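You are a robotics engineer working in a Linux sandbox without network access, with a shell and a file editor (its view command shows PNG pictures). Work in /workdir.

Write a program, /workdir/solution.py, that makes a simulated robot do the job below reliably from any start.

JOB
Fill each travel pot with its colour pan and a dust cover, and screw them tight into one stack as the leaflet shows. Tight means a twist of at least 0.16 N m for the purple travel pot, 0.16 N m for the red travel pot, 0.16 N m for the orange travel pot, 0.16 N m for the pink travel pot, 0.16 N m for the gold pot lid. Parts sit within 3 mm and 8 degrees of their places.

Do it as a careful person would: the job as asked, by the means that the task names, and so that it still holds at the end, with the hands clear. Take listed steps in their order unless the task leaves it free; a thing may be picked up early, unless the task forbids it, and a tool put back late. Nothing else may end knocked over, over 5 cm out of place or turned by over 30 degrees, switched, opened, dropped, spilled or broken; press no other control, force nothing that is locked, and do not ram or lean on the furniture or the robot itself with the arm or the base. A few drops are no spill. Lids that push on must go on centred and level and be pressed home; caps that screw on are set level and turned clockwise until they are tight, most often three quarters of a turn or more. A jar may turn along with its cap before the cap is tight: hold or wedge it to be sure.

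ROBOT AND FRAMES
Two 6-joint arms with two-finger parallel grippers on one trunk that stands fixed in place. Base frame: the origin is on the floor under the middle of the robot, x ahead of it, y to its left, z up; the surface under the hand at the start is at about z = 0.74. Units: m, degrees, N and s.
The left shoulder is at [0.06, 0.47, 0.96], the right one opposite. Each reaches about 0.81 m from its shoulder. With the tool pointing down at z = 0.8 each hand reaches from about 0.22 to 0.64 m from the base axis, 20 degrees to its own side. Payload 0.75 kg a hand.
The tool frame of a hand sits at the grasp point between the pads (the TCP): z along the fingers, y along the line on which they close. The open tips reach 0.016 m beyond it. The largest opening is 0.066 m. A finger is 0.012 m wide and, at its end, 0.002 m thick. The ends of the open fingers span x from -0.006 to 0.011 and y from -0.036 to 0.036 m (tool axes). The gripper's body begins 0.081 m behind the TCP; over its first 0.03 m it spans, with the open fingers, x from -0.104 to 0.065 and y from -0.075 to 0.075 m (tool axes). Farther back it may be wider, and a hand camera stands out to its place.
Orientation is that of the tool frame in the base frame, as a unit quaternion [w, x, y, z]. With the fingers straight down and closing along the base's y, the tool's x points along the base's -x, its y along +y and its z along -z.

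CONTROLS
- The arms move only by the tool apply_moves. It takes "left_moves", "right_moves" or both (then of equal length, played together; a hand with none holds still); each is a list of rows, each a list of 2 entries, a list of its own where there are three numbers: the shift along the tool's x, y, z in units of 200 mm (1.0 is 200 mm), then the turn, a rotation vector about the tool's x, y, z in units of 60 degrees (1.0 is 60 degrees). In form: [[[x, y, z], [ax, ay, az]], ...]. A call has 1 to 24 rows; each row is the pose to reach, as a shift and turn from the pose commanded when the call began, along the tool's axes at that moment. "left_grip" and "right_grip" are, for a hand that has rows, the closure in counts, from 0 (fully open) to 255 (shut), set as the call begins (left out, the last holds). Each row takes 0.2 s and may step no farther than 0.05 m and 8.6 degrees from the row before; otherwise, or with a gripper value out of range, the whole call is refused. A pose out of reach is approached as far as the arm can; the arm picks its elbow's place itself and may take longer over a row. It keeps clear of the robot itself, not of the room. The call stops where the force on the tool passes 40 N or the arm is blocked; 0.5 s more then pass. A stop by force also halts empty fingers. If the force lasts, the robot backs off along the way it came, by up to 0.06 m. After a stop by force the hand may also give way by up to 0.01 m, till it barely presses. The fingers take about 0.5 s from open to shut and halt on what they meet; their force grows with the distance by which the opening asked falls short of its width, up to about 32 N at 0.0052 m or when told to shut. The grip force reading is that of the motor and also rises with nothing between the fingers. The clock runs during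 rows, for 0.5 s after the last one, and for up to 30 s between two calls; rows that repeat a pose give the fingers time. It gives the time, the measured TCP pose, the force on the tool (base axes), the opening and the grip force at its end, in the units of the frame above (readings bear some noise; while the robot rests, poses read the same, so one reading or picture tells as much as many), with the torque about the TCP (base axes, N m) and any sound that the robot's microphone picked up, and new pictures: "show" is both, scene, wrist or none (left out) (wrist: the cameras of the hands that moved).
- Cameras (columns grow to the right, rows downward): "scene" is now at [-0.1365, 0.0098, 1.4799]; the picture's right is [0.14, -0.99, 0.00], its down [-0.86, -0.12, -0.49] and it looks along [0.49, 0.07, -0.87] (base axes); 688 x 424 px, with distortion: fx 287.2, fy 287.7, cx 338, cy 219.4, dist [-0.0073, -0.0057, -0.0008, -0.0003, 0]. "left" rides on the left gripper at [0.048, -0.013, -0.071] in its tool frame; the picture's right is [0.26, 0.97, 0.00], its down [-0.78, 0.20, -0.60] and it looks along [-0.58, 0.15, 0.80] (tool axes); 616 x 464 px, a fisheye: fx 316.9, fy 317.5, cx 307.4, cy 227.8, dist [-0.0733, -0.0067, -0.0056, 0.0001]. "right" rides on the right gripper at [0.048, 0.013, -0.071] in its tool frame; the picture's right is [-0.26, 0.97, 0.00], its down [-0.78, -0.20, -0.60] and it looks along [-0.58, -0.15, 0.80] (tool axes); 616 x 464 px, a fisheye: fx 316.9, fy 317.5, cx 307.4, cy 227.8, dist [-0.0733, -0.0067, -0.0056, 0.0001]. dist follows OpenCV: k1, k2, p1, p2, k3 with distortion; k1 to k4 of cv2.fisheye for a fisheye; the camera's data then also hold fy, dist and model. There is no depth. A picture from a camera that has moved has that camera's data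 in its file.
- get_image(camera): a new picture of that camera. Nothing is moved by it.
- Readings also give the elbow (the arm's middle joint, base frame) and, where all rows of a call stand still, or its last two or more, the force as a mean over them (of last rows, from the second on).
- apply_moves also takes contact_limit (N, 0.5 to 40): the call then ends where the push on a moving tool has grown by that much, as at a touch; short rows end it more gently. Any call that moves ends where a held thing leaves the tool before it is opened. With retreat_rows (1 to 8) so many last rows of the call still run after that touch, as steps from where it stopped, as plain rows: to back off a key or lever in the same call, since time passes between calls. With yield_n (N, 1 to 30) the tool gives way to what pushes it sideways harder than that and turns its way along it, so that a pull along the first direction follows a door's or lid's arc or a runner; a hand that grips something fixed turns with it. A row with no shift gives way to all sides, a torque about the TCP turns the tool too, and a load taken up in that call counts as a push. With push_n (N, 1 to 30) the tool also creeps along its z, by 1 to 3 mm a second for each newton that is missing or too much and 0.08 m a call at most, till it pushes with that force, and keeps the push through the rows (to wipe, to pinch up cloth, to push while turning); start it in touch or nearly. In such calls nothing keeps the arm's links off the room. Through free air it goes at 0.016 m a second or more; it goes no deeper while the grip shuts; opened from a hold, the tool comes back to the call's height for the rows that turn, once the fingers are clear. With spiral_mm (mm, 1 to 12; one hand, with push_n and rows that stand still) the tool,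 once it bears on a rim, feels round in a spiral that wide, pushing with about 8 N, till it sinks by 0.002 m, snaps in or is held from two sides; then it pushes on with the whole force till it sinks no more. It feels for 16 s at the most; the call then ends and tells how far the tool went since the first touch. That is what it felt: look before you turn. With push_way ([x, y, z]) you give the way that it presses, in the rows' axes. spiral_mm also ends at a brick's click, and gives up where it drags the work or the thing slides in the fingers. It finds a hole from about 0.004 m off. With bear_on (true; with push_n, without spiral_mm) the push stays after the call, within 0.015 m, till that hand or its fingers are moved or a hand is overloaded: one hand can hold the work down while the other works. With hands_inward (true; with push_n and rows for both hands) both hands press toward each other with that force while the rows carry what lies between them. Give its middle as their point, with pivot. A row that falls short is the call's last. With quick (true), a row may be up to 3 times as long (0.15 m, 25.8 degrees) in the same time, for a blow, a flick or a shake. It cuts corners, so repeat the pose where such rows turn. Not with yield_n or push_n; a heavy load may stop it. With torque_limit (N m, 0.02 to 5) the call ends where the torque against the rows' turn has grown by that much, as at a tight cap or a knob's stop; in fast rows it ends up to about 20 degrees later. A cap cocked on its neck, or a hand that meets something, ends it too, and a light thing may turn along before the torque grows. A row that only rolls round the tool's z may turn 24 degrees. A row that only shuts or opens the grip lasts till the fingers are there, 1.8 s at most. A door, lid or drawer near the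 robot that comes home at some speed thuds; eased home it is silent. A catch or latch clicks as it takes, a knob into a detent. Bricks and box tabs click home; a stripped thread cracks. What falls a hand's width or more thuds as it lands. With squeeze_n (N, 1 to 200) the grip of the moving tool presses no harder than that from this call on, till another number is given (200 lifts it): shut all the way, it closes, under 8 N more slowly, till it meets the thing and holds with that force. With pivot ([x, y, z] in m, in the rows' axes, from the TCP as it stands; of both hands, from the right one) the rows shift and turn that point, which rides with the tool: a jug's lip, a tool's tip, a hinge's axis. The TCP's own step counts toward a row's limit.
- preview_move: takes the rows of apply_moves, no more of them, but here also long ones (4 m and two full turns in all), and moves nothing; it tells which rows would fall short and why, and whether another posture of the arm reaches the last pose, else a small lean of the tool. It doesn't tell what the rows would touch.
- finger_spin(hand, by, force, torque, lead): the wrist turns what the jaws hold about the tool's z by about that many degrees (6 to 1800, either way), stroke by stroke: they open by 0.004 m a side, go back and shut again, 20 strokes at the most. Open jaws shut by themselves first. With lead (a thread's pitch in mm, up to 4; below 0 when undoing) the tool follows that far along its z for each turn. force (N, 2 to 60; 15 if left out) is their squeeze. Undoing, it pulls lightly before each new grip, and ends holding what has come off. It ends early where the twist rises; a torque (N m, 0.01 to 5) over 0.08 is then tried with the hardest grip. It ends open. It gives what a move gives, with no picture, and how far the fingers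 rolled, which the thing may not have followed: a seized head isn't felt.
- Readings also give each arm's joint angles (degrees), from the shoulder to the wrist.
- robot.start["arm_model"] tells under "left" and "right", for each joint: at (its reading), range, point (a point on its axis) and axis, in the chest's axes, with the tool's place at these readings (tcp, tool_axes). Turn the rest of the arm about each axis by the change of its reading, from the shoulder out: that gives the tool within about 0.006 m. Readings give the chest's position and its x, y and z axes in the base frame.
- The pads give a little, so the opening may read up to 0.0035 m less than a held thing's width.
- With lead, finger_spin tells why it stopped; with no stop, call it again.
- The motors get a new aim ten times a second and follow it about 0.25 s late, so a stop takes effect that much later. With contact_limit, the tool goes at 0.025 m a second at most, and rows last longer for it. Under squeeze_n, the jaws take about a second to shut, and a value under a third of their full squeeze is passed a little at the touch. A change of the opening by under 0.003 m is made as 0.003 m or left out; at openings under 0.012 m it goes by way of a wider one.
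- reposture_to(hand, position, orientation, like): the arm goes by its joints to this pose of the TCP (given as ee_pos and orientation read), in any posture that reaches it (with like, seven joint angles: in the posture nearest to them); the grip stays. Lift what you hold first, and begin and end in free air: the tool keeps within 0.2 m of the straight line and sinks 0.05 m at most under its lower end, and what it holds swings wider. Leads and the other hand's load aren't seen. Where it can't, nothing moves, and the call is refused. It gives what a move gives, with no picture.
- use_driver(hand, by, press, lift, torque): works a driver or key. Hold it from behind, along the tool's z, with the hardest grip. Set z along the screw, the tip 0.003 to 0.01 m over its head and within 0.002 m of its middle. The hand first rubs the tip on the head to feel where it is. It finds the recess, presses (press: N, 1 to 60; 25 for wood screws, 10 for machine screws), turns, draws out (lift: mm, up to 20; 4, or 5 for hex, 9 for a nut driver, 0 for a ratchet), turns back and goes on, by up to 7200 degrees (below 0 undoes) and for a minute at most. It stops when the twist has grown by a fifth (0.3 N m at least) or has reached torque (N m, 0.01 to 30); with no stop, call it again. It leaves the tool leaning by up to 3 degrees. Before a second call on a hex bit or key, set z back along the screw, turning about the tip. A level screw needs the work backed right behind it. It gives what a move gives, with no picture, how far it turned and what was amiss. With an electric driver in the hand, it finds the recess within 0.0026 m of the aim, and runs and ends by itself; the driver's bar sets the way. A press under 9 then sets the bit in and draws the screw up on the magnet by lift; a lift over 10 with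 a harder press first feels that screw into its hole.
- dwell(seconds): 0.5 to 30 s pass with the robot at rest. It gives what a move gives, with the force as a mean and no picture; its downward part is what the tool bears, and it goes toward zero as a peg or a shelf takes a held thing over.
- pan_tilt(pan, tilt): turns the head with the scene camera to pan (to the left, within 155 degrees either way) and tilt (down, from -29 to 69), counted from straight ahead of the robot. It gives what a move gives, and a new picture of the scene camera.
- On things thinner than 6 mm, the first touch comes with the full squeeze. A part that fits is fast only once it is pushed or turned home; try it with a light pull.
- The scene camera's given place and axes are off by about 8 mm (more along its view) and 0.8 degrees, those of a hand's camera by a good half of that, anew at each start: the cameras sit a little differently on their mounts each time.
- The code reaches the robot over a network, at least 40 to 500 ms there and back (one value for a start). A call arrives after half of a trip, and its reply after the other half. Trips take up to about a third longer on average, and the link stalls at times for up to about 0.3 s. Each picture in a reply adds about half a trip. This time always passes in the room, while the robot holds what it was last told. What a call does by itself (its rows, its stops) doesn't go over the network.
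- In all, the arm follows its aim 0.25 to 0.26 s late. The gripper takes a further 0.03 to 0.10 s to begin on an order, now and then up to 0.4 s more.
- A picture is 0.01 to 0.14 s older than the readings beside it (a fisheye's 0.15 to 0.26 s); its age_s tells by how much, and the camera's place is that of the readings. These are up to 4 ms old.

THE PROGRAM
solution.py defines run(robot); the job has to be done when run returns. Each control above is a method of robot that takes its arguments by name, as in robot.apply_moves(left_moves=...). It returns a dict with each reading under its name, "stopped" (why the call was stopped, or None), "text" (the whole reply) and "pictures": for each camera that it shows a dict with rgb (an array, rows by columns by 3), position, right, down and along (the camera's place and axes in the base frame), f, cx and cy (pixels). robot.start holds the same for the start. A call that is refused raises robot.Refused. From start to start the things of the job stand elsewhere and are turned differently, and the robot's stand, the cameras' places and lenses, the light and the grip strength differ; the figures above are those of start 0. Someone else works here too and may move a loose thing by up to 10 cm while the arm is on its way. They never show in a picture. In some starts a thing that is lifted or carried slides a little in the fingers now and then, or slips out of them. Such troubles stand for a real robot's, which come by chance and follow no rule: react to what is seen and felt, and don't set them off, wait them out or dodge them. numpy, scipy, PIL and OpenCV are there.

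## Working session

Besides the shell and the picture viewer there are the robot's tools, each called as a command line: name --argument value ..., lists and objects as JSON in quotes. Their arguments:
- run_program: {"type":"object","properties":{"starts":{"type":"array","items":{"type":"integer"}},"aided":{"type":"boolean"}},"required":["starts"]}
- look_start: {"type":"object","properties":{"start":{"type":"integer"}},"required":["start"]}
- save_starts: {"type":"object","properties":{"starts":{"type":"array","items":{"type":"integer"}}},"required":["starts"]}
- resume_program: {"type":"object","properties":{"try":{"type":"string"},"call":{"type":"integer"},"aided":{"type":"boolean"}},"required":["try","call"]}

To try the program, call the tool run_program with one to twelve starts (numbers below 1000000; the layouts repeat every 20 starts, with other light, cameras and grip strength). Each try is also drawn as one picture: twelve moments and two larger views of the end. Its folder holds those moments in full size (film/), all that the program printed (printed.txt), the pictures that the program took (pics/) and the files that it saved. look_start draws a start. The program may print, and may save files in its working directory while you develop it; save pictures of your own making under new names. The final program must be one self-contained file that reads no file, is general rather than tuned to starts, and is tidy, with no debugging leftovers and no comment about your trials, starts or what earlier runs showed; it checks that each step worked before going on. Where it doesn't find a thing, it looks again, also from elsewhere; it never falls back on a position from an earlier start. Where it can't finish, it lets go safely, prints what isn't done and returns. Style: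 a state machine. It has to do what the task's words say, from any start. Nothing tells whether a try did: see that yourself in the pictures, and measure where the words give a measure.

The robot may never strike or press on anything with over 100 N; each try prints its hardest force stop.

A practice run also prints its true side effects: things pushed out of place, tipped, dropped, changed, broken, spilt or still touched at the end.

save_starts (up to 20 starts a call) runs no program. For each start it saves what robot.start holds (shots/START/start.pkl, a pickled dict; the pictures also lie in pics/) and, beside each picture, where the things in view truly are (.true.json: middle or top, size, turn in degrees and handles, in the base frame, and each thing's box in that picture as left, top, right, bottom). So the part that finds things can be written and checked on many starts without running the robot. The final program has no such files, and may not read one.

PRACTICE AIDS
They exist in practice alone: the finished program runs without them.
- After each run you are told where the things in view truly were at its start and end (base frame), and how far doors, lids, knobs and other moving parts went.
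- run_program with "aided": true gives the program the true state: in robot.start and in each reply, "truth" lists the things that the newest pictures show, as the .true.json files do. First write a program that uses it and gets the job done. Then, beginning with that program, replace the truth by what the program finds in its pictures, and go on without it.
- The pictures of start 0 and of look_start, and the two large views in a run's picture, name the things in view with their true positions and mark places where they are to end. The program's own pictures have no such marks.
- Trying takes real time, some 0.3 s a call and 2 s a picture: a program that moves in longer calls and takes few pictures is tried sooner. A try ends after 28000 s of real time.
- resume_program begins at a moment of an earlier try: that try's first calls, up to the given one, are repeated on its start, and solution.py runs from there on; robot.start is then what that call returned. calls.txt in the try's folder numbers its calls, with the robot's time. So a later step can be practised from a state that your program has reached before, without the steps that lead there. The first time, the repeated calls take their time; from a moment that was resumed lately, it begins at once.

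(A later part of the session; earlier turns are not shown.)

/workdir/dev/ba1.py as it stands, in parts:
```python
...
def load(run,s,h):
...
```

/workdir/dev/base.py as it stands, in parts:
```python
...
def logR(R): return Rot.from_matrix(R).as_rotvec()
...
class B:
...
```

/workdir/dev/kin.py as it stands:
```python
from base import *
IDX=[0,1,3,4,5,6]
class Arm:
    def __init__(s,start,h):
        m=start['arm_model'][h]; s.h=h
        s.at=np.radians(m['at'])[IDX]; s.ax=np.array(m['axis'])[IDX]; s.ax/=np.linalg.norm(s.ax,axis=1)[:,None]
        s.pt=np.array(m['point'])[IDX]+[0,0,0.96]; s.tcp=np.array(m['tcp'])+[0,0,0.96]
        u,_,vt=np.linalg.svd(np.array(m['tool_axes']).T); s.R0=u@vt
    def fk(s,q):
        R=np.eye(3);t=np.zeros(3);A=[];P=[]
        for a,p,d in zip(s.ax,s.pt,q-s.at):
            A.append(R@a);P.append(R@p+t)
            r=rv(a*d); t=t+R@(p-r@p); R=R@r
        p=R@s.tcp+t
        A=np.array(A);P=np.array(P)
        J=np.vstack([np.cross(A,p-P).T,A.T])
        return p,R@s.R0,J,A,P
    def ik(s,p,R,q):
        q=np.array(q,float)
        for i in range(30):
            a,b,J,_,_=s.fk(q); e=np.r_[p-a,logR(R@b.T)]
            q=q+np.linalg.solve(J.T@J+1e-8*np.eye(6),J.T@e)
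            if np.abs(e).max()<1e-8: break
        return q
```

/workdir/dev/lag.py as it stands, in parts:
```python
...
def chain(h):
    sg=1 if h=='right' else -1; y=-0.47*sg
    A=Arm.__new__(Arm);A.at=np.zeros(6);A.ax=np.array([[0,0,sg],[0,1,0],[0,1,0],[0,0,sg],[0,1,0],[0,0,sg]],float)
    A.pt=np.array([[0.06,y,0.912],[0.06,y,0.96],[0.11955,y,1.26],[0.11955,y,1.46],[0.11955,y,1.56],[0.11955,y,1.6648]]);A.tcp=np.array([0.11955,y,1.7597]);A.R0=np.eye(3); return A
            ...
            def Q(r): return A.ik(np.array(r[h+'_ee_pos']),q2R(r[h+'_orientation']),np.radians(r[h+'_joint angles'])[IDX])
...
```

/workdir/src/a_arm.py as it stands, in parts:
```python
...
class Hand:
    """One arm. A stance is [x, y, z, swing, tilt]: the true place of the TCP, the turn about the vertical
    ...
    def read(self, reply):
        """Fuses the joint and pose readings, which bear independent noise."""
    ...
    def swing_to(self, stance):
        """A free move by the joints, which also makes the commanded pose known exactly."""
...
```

```bash
cd /workdir && cat > dev/a14.py <<'EOF'
import pickle,sys,glob,numpy as np
sys.path.insert(0,'dev')
from kin import *
exec(open('dev/lag.py').read().split('D=[]')[0])
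A=chain('right')
L=pickle.load(open('runs/015_start1/log.pkl','rb'))
np.set_printoptions(precision=2,suppress=True,linewidth=220,floatmode='fixed',sign=' ')
names=['rep','1 row','ramp6','hold6','hold20','contact','x only','x hold12','rep small']
ES={};QS={}
for name in names:
    X=[x for x in L if x[0]==name][3:]; lag=np.mean([x[1]-x[2] for x in X],0); E=[];Q=[]
    for _,a,q in X:
        p,R,_,_,_=A.fk(a); p2,R2,_,_,_=A.fk(q+lag); E.append(np.r_[(p2-p)*1000,np.degrees(logR(R2@R.T))]);Q.append(np.degrees(q-a))
    E=np.array(E);Q=np.array(Q)
    t=np.linspace(-1,1,len(E));B=np.c_[t*0+1,t,t*t]; det=lambda Y:Y-B@np.linalg.lstsq(B,Y,rcond=None)[0]
    ES[name]=det(E);QS[name]=det(Q)
for n in names: print(n,[round(np.corrcoef(ES['rep'][:,k],ES[n][:,k])[0,1],2) for k in range(6)], QS[n].std(0))
for k in (0,1,5):
  for n in names[:6]: print(k,ES[n][:,k])
EOF
python3 dev/a14.py
```

```text
rep [np.float64(1.0), np.float64(1.0), np.float64(1.0), np.float64(1.0), np.float64(1.0), np.float64(1.0)] [ 0.09  0.09  0.17  0.14  0.21  0.15]
1 row [np.float64(0.05), np.float64(-0.24), np.float64(0.55), np.float64(-0.25), np.float64(-0.34), np.float64(-0.37)] [ 0.10  0.13  0.19  0.14  0.20  0.15]
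ramp6 [np.float64(-0.0), np.float64(0.08), np.float64(0.27), np.float64(-0.02), np.float64(0.24), np.float64(0.19)] [ 0.08  0.08  0.14  0.14  0.19  0.17]
hold6 [np.float64(-0.07), np.float64(-0.45), np.float64(-0.11), np.float64(0.12), np.float64(-0.16), np.float64(-0.35)] [ 0.07  0.10  0.18  0.11  0.21  0.15]
hold20 [np.float64(-0.2), np.float64(-0.23), np.float64(-0.11), np.float64(-0.08), np.float64(0.13), np.float64(0.13)] [ 0.07  0.11  0.19  0.13  0.20  0.18]
contact [np.float64(-0.24), np.float64(-0.11), np.float64(0.05), np.float64(-0.19), np.float64(-0.2), np.float64(-0.11)] [ 0.09  0.13  0.19  0.15  0.21  0.19]
x only [np.float64(-0.36), np.float64(0.31), np.float64(-0.09), np.float64(0.05), np.float64(0.47), np.float64(0.08)] [ 0.05  0.02  0.08  0.02  0.08  0.09]
x hold12 [np.float64(0.08), np.float64(0.08), np.float64(0.15), np.float64(-0.1), np.float64(-0.04), np.float64(-0.04)] [ 0.04  0.02  0.09  0.02  0.07  0.05]
rep small [np.float64(0.36), np.float64(0.08), np.float64(-0.29), np.float64(0.02), np.float64(0.02), np.float64(0.12)] [ 0.04  0.02  0.04  0.09  0.09  0.08]
0 [ 0.08 -0.09  0.02  0.13 -0.25  0.41 -0.52 -0.05  0.38 -0.28  0.31 -0.38  0.21 -0.15  0.23  0.43 -0.28 -0.63  0.29  0.41 -0.27]
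0 [-0.14 -0.05  0.26  0.20  0.24 -0.74 -0.21  0.41  0.27  0.32 -0.41 -0.61 -0.07  0.23  0.24  0.25  0.41 -0.65  0.11 -0.34  0.26]
0 [ 0.25 -0.21  0.28 -0.19  0.08  0.08 -0.38 -0.05  0.02  0.16 -0.85 -0.11  0.11  1.11  0.01 -0.41  0.57 -0.40  0.20  0.17 -0.42]
0 [-0.51 -0.37  0.62  0.56  0.24 -0.12  0.17 -0.48 -0.10  0.04  0.05  0.17 -0.37  0.21 -0.15  0.04 -0.29 -0.13  0.63 -0.35  0.15]
0 [-0.44 -0.42  0.23  0.53  0.72 -0.18 -0.12  0.52  0.05 -0.63 -0.60  0.29  0.13 -0.17 -0.30  0.15 -0.21  0.42  0.12 -0.22  0.12]
0 [ 0.78 -0.47 -0.09 -0.31  0.06  0.24 -0.48 -0.26 -0.35  0.57 -0.12  0.36 -0.23  0.39 -0.01 -0.06  0.03  0.44 -0.18 -0.14 -0.17]
1 [ 0.10  0.19 -0.40  0.02  0.41 -0.80  0.42 -0.08  0.27  0.05 -0.33 -0.23  0.56  0.17 -0.41 -0.24  0.08 -0.04  0.85 -0.54 -0.06]
1 [ 0.93 -0.34 -0.20 -0.61  0.24  0.14 -0.18 -0.25 -0.69 -0.37  0.26  0.47  0.56 -0.01  0.74  0.45 -1.14  0.37 -0.35  0.21 -0.24]
1 [ 0.07  0.18 -0.52 -0.21  0.09  0.15  0.27  0.36  0.18 -0.51  0.10  0.14  0.44 -0.91 -0.20 -0.00  0.26 -0.03 -0.04  0.28 -0.12]
1 [-0.31  0.26 -0.28  0.11 -0.35  0.89 -0.14 -0.08  0.10  0.10  0.37 -0.22 -0.24 -0.07  0.11 -0.10 -0.04 -0.50 -0.12  0.01  0.51]
1 [-0.38  0.12  0.80  0.52 -0.63 -0.14 -0.74  0.18  0.01  0.11 -0.16 -0.04  0.21 -0.35  0.40  0.12 -0.09  0.36  0.18 -0.05 -0.40]
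1 [-0.22  0.09 -0.24 -0.22  0.43  0.40  0.52 -0.51 -0.06 -0.21  0.44 -0.37 -0.31  0.24  0.44  0.07 -0.33 -0.74  0.07  0.26  0.25]
5 [ 0.16 -0.13  0.06 -0.15  0.13 -0.21  0.18 -0.13  0.02 -0.11 -0.01  0.26 -0.06  0.21 -0.10  0.09 -0.19 -0.11  0.17 -0.19  0.12]
5 [ 0.15 -0.03 -0.18  0.12 -0.23  0.10 -0.11  0.02  0.05 -0.01  0.25 -0.10  0.20 -0.08  0.16 -0.18 -0.14  0.11 -0.29  0.00  0.20]
5 [-0.11  0.05 -0.13  0.00  0.09 -0.03  0.27  0.09  0.08 -0.23  0.11  0.13 -0.13 -0.09 -0.24 -0.20  0.10  0.07  0.20  0.01 -0.03]
5 [-0.13  0.11 -0.15  0.14 -0.07  0.14 -0.10  0.18 -0.01  0.17 -0.10  0.02 -0.17 -0.07  0.09 -0.21  0.12 -0.15  0.18 -0.08  0.09]
5 [ 0.09 -0.15  0.10 -0.21 -0.11  0.23  0.02  0.22 -0.07  0.08 -0.15  0.06 -0.08  0.07 -0.21 -0.09  0.22 -0.04  0.10 -0.20  0.12]
5 [ 0.21  0.03 -0.20  0.12 -0.16  0.02 -0.18 -0.01 -0.24 -0.02  0.29 -0.05  0.24  0.02  0.19 -0.15  0.05 -0.15  0.15 -0.17  0.02]
```

```bash
cd /workdir && cat >> dev/a14.py <<'EOF'
print('-----')
def scan(c,e,ss):
    t=np.linspace(-1,1,len(e));B=np.c_[t*0+1,t,t*t]; Pm=np.eye(len(e))-B@np.linalg.pinv(B)
    best=[]
    for s in ss:
        ph=np.arange(0,1,0.025)[:,None]
        r=(np.round(c/s+ph)-ph)*s-c
        v=((e-r)@Pm).std(1); best.append(v.min())
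    return np.array(best)
for frame in ('base','tool'):
  for k in range(6):
    ss=np.arange(0.6,2.2,0.005) if k<3 else np.arange(0.3,0.8,0.001)
    tot=0;base=0
    for name in names[:6]:
        X=[x for x in L if x[0]==name][3:]; lag=np.mean([x[1]-x[2] for x in X],0); E=[];C=[];c=np.zeros(6);prev=None
        for _,a,q in X:
            p,R,_,_,_=A.fk(a); p2,R2,_,_,_=A.fk(q+lag); M=R.T if frame=='tool' else np.eye(3)
            E.append(np.r_[M@(p2-p)*1000,M@np.degrees(logR(R2@R.T))])
            if prev: 
                M0=prev[1].T if frame=='tool' else np.eye(3)
                c=c+np.r_[M0@(p-prev[0])*1000,M0@np.degrees(logR(R@prev[1].T))]
            prev=(p,R);C.append(c)
        E=np.array(E);C=np.array(C)
        tot=tot+scan(C[:,k],E[:,k],ss)**2; base+=ES[name][:,k].var()
    o=np.argsort(tot)[:4]
    print(frame,k,'sd0 %.3f'%np.sqrt(base/6),[(round(ss[i],3),round(float(np.sqrt(tot[i]/6)),3)) for i in o])
EOF
python3 dev/a14.py | sed -n '/-----/,$p' | sed 's/np.float64//g'
```

```text
-----
base 0 sd0 0.351 [((0.73), 0.306), ((0.72), 0.307), ((0.82), 0.309), ((0.83), 0.309)]
base 1 sd0 0.374 [((0.645), 0.323), ((0.81), 0.328), ((1.01), 0.33), ((0.605), 0.33)]
base 2 sd0 0.433 [((0.745), 0.367), ((0.755), 0.369), ((0.75), 0.369), ((0.74), 0.371)]
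base 3 sd0 0.122 [((0.336), 0.118), ((0.337), 0.118), ((0.338), 0.118), ((0.34), 0.118)]
base 4 sd0 0.146 [((0.316), 0.13), ((0.314), 0.131), ((0.3), 0.133), ((0.315), 0.134)]
base 5 sd0 0.143 [((0.58), 0.113), ((0.581), 0.113), ((0.582), 0.114), ((0.583), 0.114)]
tool 0 sd0 0.351 [((0.69), 0.272), ((0.685), 0.275), ((0.695), 0.275), ((0.7), 0.278)]
tool 1 sd0 0.374 [((0.69), 0.358), ((0.78), 0.36), ((0.62), 0.36), ((0.8), 0.361)]
tool 2 sd0 0.433 [((0.69), 0.386), ((0.685), 0.386), ((0.68), 0.386), ((0.675), 0.386)]
tool 3 sd0 0.122 [((0.334), 0.113), ((0.335), 0.114), ((0.336), 0.116), ((0.337), 0.117)]
tool 4 sd0 0.146 [((0.382), 0.132), ((0.383), 0.132), ((0.384), 0.132), ((0.374), 0.133)]
tool 5 sd0 0.143 [((0.602), 0.115), ((0.603), 0.115), ((0.604), 0.116), ((0.599), 0.118)]
```

```bash
cd /workdir && cat > dev/a15.py <<'EOF'
import pickle,sys,glob,numpy as np
sys.path.insert(0,'dev')
from kin import *
exec(open('dev/lag.py').read().split('D=[]')[0])
A=chain('right')
L=pickle.load(open('runs/015_start1/log.pkl','rb'))
np.set_printoptions(precision=2,suppress=True,linewidth=220,floatmode='fixed',sign=' ')
for name in ('hold6','rep small','x hold12'):
    X=[x for x in L if x[0]==name]
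    print(name)
    for (_,a0,q0),(_,a,q) in zip(X,X[1:]):
        p,R,_,_,_=A.fk(q); p0,R0,_,_,_=A.fk(q0)
        pa,Ra,_,_,_=A.fk(a); pa0,Ra0,_,_,_=A.fk(a0)
        print(np.degrees(q-q0),(p-p0)*1000,np.degrees(logR(R@R0.T)), np.degrees(logR(R0.T@R)))
    print('aim',np.degrees(a-a0),(pa-pa0)*1000,np.degrees(logR(Ra@Ra0.T)))
EOF
python3 dev/a15.py
```

```text
hold6
[ 0.29 -0.02 -0.04  0.00  0.07  0.30] [-1.52  1.73  0.38] [-0.01  0.01 -0.01] [ 0.00  0.01  0.01]
[ 0.20 -0.02 -0.12  0.50  0.00  0.50] [-1.61  2.86  0.77] [ 0.43  0.20 -0.49] [-0.47 -0.13  0.48]
[ 0.33 -0.00 -0.70  0.31  0.50  0.70] [-0.82  4.10  3.41] [ 0.34  0.04 -0.48] [-0.30 -0.19  0.47]
[ 0.34  0.14 -0.77  0.28  0.71  0.30] [-1.25  3.72  2.66] [ 0.14  0.24 -0.04] [-0.26  0.09  0.04]
[ 0.15  0.28 -0.50  0.32  0.30  0.60] [-0.50  2.59  0.24] [ 0.15  0.27 -0.55] [-0.29  0.10  0.55]
[ 0.38  0.23 -0.47  0.20  0.31  0.31] [-1.56  3.50  0.51] [ 0.09  0.18  0.01] [-0.18  0.09 -0.01]
[ 0.23  0.49 -0.62  0.41  0.69  0.60] [-1.88  2.64 -0.82] [-0.11  0.69 -0.49] [-0.35  0.60  0.50]
[ 0.48  0.31 -0.69  0.20  0.50  0.50] [-1.93  4.36  0.93] [ 0.03  0.23 -0.07] [-0.17  0.15  0.07]
[ 0.06  0.22 -0.30  0.58  0.28  0.40] [-1.37  2.07 -0.18] [ 0.25  0.53 -0.52] [-0.54  0.25  0.52]
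[ 0.44  0.17 -0.21  0.11  0.11  0.40] [-2.32  3.14 -0.34] [ 0.00  0.14  0.01] [-0.09  0.10 -0.00]
[ 0.37  0.21 -0.42  0.10  0.19  0.80] [-1.32  3.26  0.42] [ 0.04  0.06 -0.45] [-0.08 -0.00  0.45]
[ 0.20  0.60 -0.98  0.50  1.02  0.20] [-1.60  3.09  0.09] [-0.11  0.80 -0.11] [-0.40  0.70  0.13]
[ 0.41  0.19 -0.31  0.11  0.09  0.91] [-1.78  3.34  0.06] [ 0.04  0.06 -0.53] [-0.09 -0.00  0.53]
[ 0.12  0.21 -0.32  0.60  0.28  0.10] [-1.72  2.48  0.04] [ 0.28  0.53 -0.16] [-0.55  0.25  0.15]
[ 0.48  0.46 -0.68 -0.01  0.73  0.99] [-2.39  3.03 -0.29] [-0.43  0.38 -0.45] [ 0.10  0.53  0.50]
[ 0.19  0.32 -0.51  0.51  0.28  0.21] [-1.33  3.21  0.08] [ 0.26  0.41 -0.16] [-0.46  0.17  0.14]
[ 0.44  0.09 -0.19  0.11  0.02  0.50] [-2.29  3.20  0.21] [ 0.08  0.03 -0.10] [-0.09 -0.03  0.09]
[ 0.19  0.53 -0.87  0.48  0.91  0.69] [-1.79  2.83  0.15] [-0.14  0.76 -0.57] [-0.36  0.65  0.60]
[ 0.47  0.13 -0.22 -0.00  0.07  0.41] [-2.33  3.07  0.04] [-0.03 -0.01  0.08] [ 0.03  0.01 -0.07]
[ 0.13  0.26 -0.30  0.61  0.22  0.50] [-1.91  2.54 -0.48] [ 0.21  0.56 -0.53] [-0.54  0.30  0.51]
[ 0.27  0.67 -1.21  0.30  1.11  0.21] [-1.31  3.40  0.66] [-0.22  0.63  0.08] [-0.17  0.64 -0.03]
[ 0.50  0.04 -0.12  0.09  0.06  1.00] [-3.10  3.10  0.31] [-0.05  0.08 -0.51] [-0.05  0.05  0.52]
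[ 0.22  0.39 -0.58  0.52  0.32  0.19] [-1.66  3.47 -0.16] [ 0.22  0.46 -0.09] [-0.45  0.25  0.07]
aim [ 0.30  0.30 -0.50  0.30  0.40  0.50] [-2.10  2.92  0.15] [-0.00  0.38 -0.23]
rep small
[ 0.01 -0.05  0.03 -0.00  0.00 -0.01] [-0.11 -0.01  0.29] [ 0.01 -0.02  0.02] [ 0.00 -0.03 -0.02]
[ 0.00 -0.05  0.08  0.00 -0.09  0.00] [-0.07 -0.00 -0.02] [ 0.04 -0.04  0.00] [-0.00 -0.06 -0.00]
[ 0.19  0.00  0.01 -0.00 -0.01  0.10] [-0.97  1.10 -0.05] [-0.00  0.00  0.09] [ 0.00  0.00 -0.09]
[ 0.01 -0.04 -0.05  0.00  0.22  0.00] [-0.35 -0.21  0.60] [-0.08  0.09  0.01] [-0.00  0.12 -0.01]
[-0.01 -0.04 -0.07 -0.01  0.07 -0.00] [ 0.18  0.06  0.67] [ 0.02 -0.04 -0.00] [ 0.01 -0.04  0.00]
[ 0.05  0.02 -0.07 -0.01  0.02  0.10] [-0.02  0.47  0.17] [ 0.01 -0.03 -0.04] [ 0.01 -0.03  0.04]
[ 0.11 -0.02 -0.02  0.01  0.00  0.11] [-0.47  0.73  0.28] [ 0.03 -0.03 -0.01] [-0.01 -0.04  0.01]
[-0.00  0.00 -0.08  0.39  0.11 -0.10] [-0.74  0.99  0.40] [ 0.25  0.26 -0.05] [-0.36  0.03  0.04]
[-0.00 -0.02 -0.02  0.00 -0.00  0.10] [ 0.08  0.07  0.21] [ 0.02 -0.02 -0.11] [-0.00 -0.03  0.11]
[ 0.01 -0.02 -0.01 -0.00 -0.01  0.00] [ 0.03  0.09  0.16] [ 0.02 -0.02  0.01] [ 0.00 -0.03 -0.01]
[ 0.01  0.02 -0.09  0.00  0.09  0.00] [ 0.09  0.15  0.30] [-0.01  0.02  0.01] [-0.00  0.02 -0.01]
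[ 0.12 -0.00 -0.02  0.01 -0.01  0.10] [-0.54  0.84  0.10] [ 0.03 -0.02  0.02] [-0.01 -0.03 -0.02]
[ 0.01  0.01 -0.07  0.01  0.01  0.00] [ 0.23  0.29  0.27] [ 0.04 -0.04  0.00] [-0.01 -0.05 -0.00]
[ 0.15 -0.08  0.00 -0.02 -0.00  0.20] [-0.70  0.90  0.58] [ 0.03 -0.07 -0.04] [ 0.02 -0.07  0.03]
[ 0.01  0.02 -0.08  0.30  0.01  0.10] [-0.42  1.02  0.24] [ 0.24  0.15 -0.21] [-0.28 -0.04  0.20]
[ 0.00  0.03 -0.04  0.00 -0.00  0.10] [ 0.15  0.19  0.01] [ 0.02 -0.02 -0.10] [-0.00 -0.02  0.10]
[ 0.00  0.02 -0.07  0.01  0.02 -0.00] [ 0.18  0.25  0.15] [ 0.03 -0.01 -0.00] [-0.01 -0.03  0.00]
[ 0.08 -0.01 -0.02 -0.01 -0.00  0.19] [-0.33  0.54  0.15] [ 0.01 -0.03 -0.10] [ 0.01 -0.03  0.10]
[-0.01  0.01 -0.20  0.20  0.39  0.00] [-0.60  0.23  0.89] [ 0.00  0.27 -0.08] [-0.18  0.21  0.08]
[ 0.01  0.01 -0.08  0.00  0.01  0.00] [ 0.26  0.31  0.32] [ 0.04 -0.04  0.01] [-0.00 -0.06 -0.01]
[ 0.04  0.01 -0.12  0.01  0.08 -0.01] [ 0.05  0.48  0.54] [ 0.03 -0.02  0.04] [-0.01 -0.03 -0.04]
[ 0.01 -0.01 -0.02  0.01 -0.01  0.00] [ 0.04  0.18  0.17] [ 0.03 -0.03  0.01] [-0.01 -0.04 -0.01]
[ 0.15  0.02 -0.06 -0.02  0.01  0.10] [-0.51  0.98  0.11] [ 0.00 -0.03  0.05] [ 0.02 -0.03 -0.05]
aim [ 0.04  0.05 -0.07  0.04  0.06  0.07] [-0.22  0.48  0.02] [ 0.01  0.05 -0.04]
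x hold12
[ 0.40 -0.00  0.11  0.11 -0.29  0.41] [-1.93  2.86 -0.52] [ 0.19 -0.07 -0.05] [-0.10 -0.18  0.05]
[ 0.32 -0.02  0.31 -0.00 -0.39  0.29] [-1.87  1.65 -1.31] [ 0.07 -0.08  0.03] [ 0.00 -0.10 -0.03]
[ 0.31 -0.08  0.28  0.00 -0.22  0.30] [-2.13  1.34 -0.71] [ 0.02 -0.01  0.01] [-0.00 -0.02 -0.01]
[ 0.28 -0.03  0.58 -0.00 -0.41  0.30] [-2.77  0.44 -2.52] [-0.10  0.10 -0.01] [ 0.01  0.14  0.01]
[ 0.31 -0.04  0.33  0.01 -0.30  0.40] [-2.18  1.25 -1.26] [ 0.01 -0.01 -0.10] [-0.00 -0.01  0.10]
[ 0.40 -0.03  0.38 -0.00 -0.40  0.40] [-2.60  1.80 -1.60] [ 0.03 -0.04  0.00] [ 0.00 -0.05 -0.00]
[ 0.31 -0.04  0.49  0.01 -0.39  0.30] [-2.62  0.82 -2.01] [-0.04  0.05  0.00] [-0.00  0.06 -0.00]
[ 0.39 -0.05  0.34 -0.01 -0.29  0.30] [-2.62  1.58 -1.20] [ 0.00 -0.01  0.10] [ 0.01 -0.01 -0.10]
[ 0.33 -0.03  0.35  0.01 -0.32  0.30] [-2.36  1.26 -1.41] [ 0.01  0.00  0.02] [-0.01 -0.00 -0.02]
[ 0.23 -0.07  0.23 -0.02 -0.29  0.31] [-1.34  1.05 -0.58] [ 0.07 -0.11 -0.07] [ 0.02 -0.13  0.07]
[ 0.31 -0.01  0.32  0.00 -0.29  0.30] [-2.23  1.17 -1.42] [-0.01  0.01  0.01] [-0.00  0.01 -0.01]
[ 0.41 -0.01  0.49  0.01 -0.50  0.40] [-2.99  1.52 -2.23] [ 0.02 -0.01  0.01] [-0.01 -0.02 -0.01]
[ 0.33 -0.09  0.51 -0.08 -0.39  0.29] [-2.63  0.54 -1.69] [-0.07 -0.03  0.07] [ 0.08  0.02 -0.07]
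[ 0.27  0.02  0.21 -0.01 -0.31  0.31] [-1.58  1.34 -1.10] [ 0.05 -0.06 -0.03] [ 0.00 -0.08  0.03]
[ 0.31 -0.04  0.26 -0.00 -0.21  0.39] [-2.22  1.13 -0.88] [-0.01  0.01 -0.08] [ 0.00  0.01  0.08]
[ 0.33 -0.05  0.54  0.00 -0.49  0.30] [-2.77  0.74 -2.11] [ 0.01  0.00  0.02] [-0.01 -0.00 -0.02]
[ 0.37 -0.02  0.19 -0.01 -0.20  0.40] [-2.29  1.60 -0.78] [ 0.01 -0.02 -0.02] [ 0.01 -0.02  0.02]
[ 0.32 -0.03  0.19  0.01 -0.20  0.30] [-2.06  1.40 -0.69] [ 0.03 -0.02  0.01] [-0.02 -0.03 -0.01]
[ 0.42 -0.00  0.26  0.01 -0.43  0.30] [-2.34  2.14 -1.16] [ 0.13 -0.11  0.11] [-0.03 -0.17 -0.11]
[ 0.36 -0.01  0.23 -0.02 -0.27  0.50] [-2.20  1.49 -1.00] [ 0.03 -0.04 -0.14] [ 0.01 -0.05  0.14]
[ 0.33  0.01  0.23  0.01 -0.18  0.39] [-2.34  1.14 -1.11] [-0.03  0.04 -0.06] [-0.00  0.05  0.06]
[ 0.37 -0.02  0.36 -0.01 -0.42  0.31] [-2.50  1.33 -1.53] [ 0.05 -0.05  0.06] [-0.01 -0.08 -0.06]
[ 0.34  0.02  0.32  0.02 -0.39  0.30] [-2.33  1.30 -1.56] [ 0.05 -0.03  0.03] [-0.03 -0.06 -0.03]
aim [ 0.35  0.04  0.27 -0.01 -0.31  0.36] [-2.35  1.28 -1.52] [-0.00 -0.00  0.00]
```

```bash
cd /workdir && cat > dev/e13.py <<'EOF'
import pickle,time
def run(robot):
    h=Hand(robot,'right'); log=[]
    Hand(robot,'left').swing_to([0.25,0.4,1.02,0,0])
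    for swing in (0,35):
      for k in range(6):
        h.swing_to([0.40,-0.18,0.90,swing,0])
        d=np.zeros(6); d[k]=0.00015/0.2 if k<3 else 0.07/60
        big=d*(60 if k<3 else 30)
        h.read(robot.apply_moves(right_moves=[[big[:3].tolist(),big[3:].tolist()]]*2))
        for i in range(30):
            r=robot.apply_moves(right_moves=[[d[:3].tolist(),d[3:].tolist()]]); h.read(r)
            log.append((swing,k,h.q.copy(),h.chain(h.q)[:2]))
    print(r['text'])
    pickle.dump(log,open('log.pkl','wb'))
EOF
cat src/a_arm.py dev/e13.py > solution.py
```

```text
(no output)
```

run_program --starts '[1]' --aided true

```text
start 1: the program ran to its end; ended at 318 s after 385 calls; force stops 0; side effects: none; picture: runs/016_start1/film.png
truly, at the start (base frame, m): black balm pot middle [0.333, -0.113, 0.756], turned 122.0 degrees; purple colour pan middle [0.607, 0.036, 0.745], turned -15.0 degrees; dust cover middle [0.66, -0.095, 0.745], turned 35.0 degrees; red colour pan middle [0.345, 0.083, 0.745], turned -162.0 degrees; dust cover middle [0.568, -0.051, 0.745], turned -90.0 degrees; orange colour pan middle [0.552, -0.131, 0.745], turned -5.0 degrees; dust cover middle [0.376, -0.342, 0.745], turned -83.0 degrees; pink colour pan middle [0.454, -0.28, 0.745], turned 142.0 degrees; dust cover middle [0.344, -0.257, 0.745], turned 16.0 degrees; purple travel pot middle [0.475, -0.154, 0.756], turned -106.0 degrees; red travel pot middle [0.359, 0.001, 0.756], turned 175.0 degrees; orange travel pot middle [0.63, -0.19, 0.756], turned -85.0 degrees; pink travel pot middle [0.447, 0.068, 0.756], turned 173.0 degrees; gold pot lid middle [0.449, -0.073, 0.746], turned -124.0 degrees; micellar water bottle middle [0.378, -0.47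, 0.791], turned -90.0 degrees; white bottle cap middle [0.448, -0.47, 0.749], turned -90.0 degrees
truly, at the end (base frame, m): black balm pot middle [0.333, -0.113, 0.756], turned 122.0 degrees; purple colour pan middle [0.607, 0.036, 0.745], turned -15.0 degrees; dust cover middle [0.66, -0.095, 0.745], turned 35.0 degrees; red colour pan middle [0.345, 0.083, 0.745], turned -162.0 degrees; dust cover middle [0.568, -0.051, 0.745], turned -90.0 degrees; orange colour pan middle [0.552, -0.131, 0.745], turned -5.0 degrees; dust cover middle [0.376, -0.342, 0.745], turned -83.0 degrees; pink colour pan middle [0.454, -0.28, 0.745], turned 142.0 degrees; dust cover middle [0.344, -0.257, 0.745], turned 16.0 degrees; purple travel pot middle [0.475, -0.154, 0.756], turned -106.0 degrees; red travel pot middle [0.359, 0.001, 0.756], turned 175.0 degrees; orange travel pot middle [0.63, -0.19, 0.756], turned -85.0 degrees; pink travel pot middle [0.447, 0.068, 0.756], turned 173.0 degrees; gold pot lid middle [0.449, -0.073, 0.746], turned -124.0 degrees; micellar water bottle middle [0.378, -0.47, 0.791], turned -90.0 degrees; white bottle cap middle [0.448, -0.47, 0.749], turned -90.0 degrees
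clock: 318.1
left_ee_pos: [0.2507, 0.4003, 1.0204]
left_orientation: [0.001, 0.174, 0.985, -0.002]
left_wrist_force: [0.3, 0.2, 0.6]
left_moment: [-0.02, 0.01, 0.0]
left_gripper_width: 0.066
left_finger_force: 0.1
left_joint angles: [19.9, -29.6, 0.0, 125.4, 0.2, 84.0, -0.3]
left_elbow: [-0.0311, 0.5028, 1.2499]
right_ee_pos: [0.3995, -0.1798, 0.8984]
right_orientation: [-0.002, -0.585, 0.811, 0.0]
right_wrist_force: [2.7, 1.7, -2.1]
right_moment: [0.12, -0.1, 0.05]
right_gripper_width: 0.066
right_finger_force: 0.1
right_joint angles: [40.5, 22.7, 0.0, 89.9, 0.1, 67.6, -31.2]
right_elbow: [0.1901, -0.359, 1.214]
right joints allow a turn about the tool's z of: [200.0, -140.0]
chest position: [0.0001, -0.0, 0.9599]
chest axes: [[1.0, 0.0, 0.0], [0.0, 1.0, 0.0], [0.0, 0.0, 1.0]]
head pan, tilt: [-30.2, 51.1]
```

```bash
cd /workdir && cat > dev/a16.py <<'EOF'
import pickle,sys,glob,numpy as np
sys.path.insert(0,'dev')
from kin import *
L=pickle.load(open('runs/016_start1/log.pkl','rb'))
np.set_printoptions(precision=2,suppress=True,linewidth=250,floatmode='fixed',sign=' ')
for sw in (0,35):
  for k in range(6):
    X=[x for x in L if x[0]==sw and x[1]==k]
    p0,R0=X[0][3]
    D=np.array([np.r_[R0.T@(x[3][0]-p0)*1000,np.degrees(logR(R0.T@x[3][1]))] for x in X])
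    d=np.diff(D,axis=0)
    big=[(i,d[i]) for i in range(len(d)) if (np.linalg.norm(d[i,:3])>0.45 if k<3 else np.linalg.norm(d[i,3:])>0.2)]
    print(sw,k,'total',D[-1])
    for i,v in big: print('     ',i,v[:3] if k<3 else v, (R0@v[:3]) if k<3 else R0@v[3:])
EOF
python3 dev/a16.py
```

```text
0 0 total [ 2.98  0.29 -0.51  0.01 -0.05 -0.14]
      8 [ 0.50 -0.16  0.36] [-0.28 -0.45 -0.35]
      17 [ 0.78 -0.14  0.87] [-0.51 -0.61 -0.87]
0 1 total [-1.20  2.56 -0.20 -0.02  0.02  0.09]
      12 [ 0.12  0.88  0.21] [-0.66  0.59 -0.21]
      23 [ 0.00  0.80 -0.19] [-0.52  0.61  0.19]
0 2 total [ 0.51  0.03  5.83  0.00  0.22 -0.01]
      2 [ 0.21  0.04  0.51] [-0.19 -0.10 -0.52]
      3 [ 0.04 -0.04  1.15] [ 0.01 -0.05 -1.15]
      14 [ 0.18 -0.02  0.68] [-0.12 -0.12 -0.69]
      27 [-0.66 -0.01  0.08] [ 0.51  0.42 -0.07]
0 3 total [-1.80 -0.22 -4.52  2.31 -0.48  0.26]
      1 [ 0.45 -0.64 -0.37  0.26  0.12  0.06] [-0.28 -0.08 -0.06]
      7 [-0.10  0.83 -0.05  0.39 -0.03  0.06] [-0.28 -0.28 -0.05]
      10 [-0.14 -0.28 -0.17  0.36 -0.05 -0.26] [-0.25 -0.26  0.26]
      15 [-0.10 -0.22 -0.16  0.29 -0.04  0.09] [-0.19 -0.22 -0.08]
      21 [-0.26 -0.64 -0.09  0.36 -0.10  0.07] [-0.21 -0.32 -0.06]
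      27 [ 0.21  0.14 -0.12  0.53  0.05  0.04] [-0.43 -0.31 -0.04]
0 4 total [-0.56 -0.55  0.65 -0.01  1.79  0.17]
      6 [ 1.17  0.20  0.74 -0.09  0.54  0.15] [-0.29  0.46 -0.15]
      11 [ 0.08 -0.58 -0.37  0.18  0.35 -0.06] [-0.37  0.15  0.07]
      16 [ 0.01  0.08  0.68  0.00  0.51 -0.02] [-0.33  0.38  0.02]
      23 [ 1.39  0.12 -0.15 -0.08  0.52  0.04] [-0.28  0.45 -0.04]
0 5 total [ 0.69 -0.84 -2.84  0.07 -0.27  2.23]
      6 [ 0.17  0.03 -0.19 -0.00  0.05  0.30] [-0.03  0.04 -0.30]
      7 [-0.49 -0.51  0.15  0.17 -0.15  0.52] [-0.04 -0.23 -0.52]
      13 [-0.03 -0.03 -0.12 -0.00 -0.01  0.40] [ 0.00 -0.01 -0.40]
      20 [ 0.03  0.07 -0.31  0.00 -0.04  0.38] [ 0.02 -0.03 -0.38]
      25 [ 0.03 -0.08  0.01 -0.00  0.01  0.33] [-0.00  0.01 -0.33]
35 0 total [ 2.46 -0.59 -1.30  0.06 -0.26 -0.06]
      26 [ 0.42 -0.46 -0.16] [ 0.34 -0.52  0.16]
35 1 total [ 0.60  4.28  1.51 -0.07  0.10 -0.01]
      2 [ 0.41  0.31  0.36] [-0.40 -0.31 -0.36]
      4 [ 0.55  0.40  0.95] [-0.52 -0.43 -0.95]
      6 [-0.12  0.57  0.08] [-0.52  0.26 -0.08]
      12 [-0.34  0.62 -0.11] [-0.51  0.49  0.11]
      16 [-0.41  0.46 -0.02] [-0.34  0.52  0.02]
      26 [-0.28  0.78 -0.07] [-0.68  0.47  0.07]
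35 2 total [ 0.64  0.46  4.57 -0.18  0.24  0.00]
      1 [ 0.13  0.14  0.98] [-0.16 -0.09 -0.98]
35 3 total [-0.44 -0.43 -0.72  2.36  0.00 -0.01]
      3 [-0.14 -0.63 -0.23  0.19 -0.11  0.07] [ 0.05 -0.22 -0.06]
      8 [ 0.05 -0.01  0.81  0.44 -0.00 -0.13] [-0.11 -0.43  0.13]
      13 [-0.71 -1.18  0.00  0.36 -0.21  0.11] [ 0.12 -0.40 -0.10]
      20 [-0.49  0.79 -0.09  0.24  0.15  0.12] [-0.20 -0.20 -0.12]
      23 [-0.83 -0.27  0.72  0.33 -0.20 -0.20] [ 0.10 -0.37  0.21]
      26 [ 0.53 -0.91 -0.12  0.30  0.18  0.10] [-0.24 -0.25 -0.11]
35 4 total [-0.93 -0.73 -1.11 -0.06  2.17  0.23]
      1 [ 0.22 -0.75 -0.15 -0.07  0.45  0.14] [-0.41  0.17 -0.15]
      7 [ 0.43  0.56  0.49 -0.03  0.37  0.12] [-0.36  0.12 -0.13]
      13 [ 0.49  0.62 -0.59 -0.10  0.35  0.18] [-0.32  0.18 -0.19]
      17 [ 0.86  0.07  0.54 -0.11  0.35 -0.13] [-0.31  0.19  0.13]
      22 [ 0.50  0.68  0.56 -0.11  0.36  0.09] [-0.32  0.19 -0.09]
      28 [-0.31 -0.70 -0.31 -0.04  0.40  0.12] [-0.37  0.14 -0.13]
35 5 total [ 0.47  0.36 -2.18 -0.04 -0.44  2.04]
      2 [-0.11  0.18  0.00 -0.07 -0.04  0.23] [ 0.06  0.05 -0.23]
      15 [-0.13 -0.24 -0.02  0.01 -0.09  0.75] [ 0.08 -0.04 -0.75]
      20 [-0.03 -0.03 -0.09  0.01 -0.02  0.21] [ 0.01 -0.01 -0.21]
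      24 [ 0.00 -0.01  0.00 -0.00 -0.00  0.21] [ 0.00  0.00 -0.21]
```

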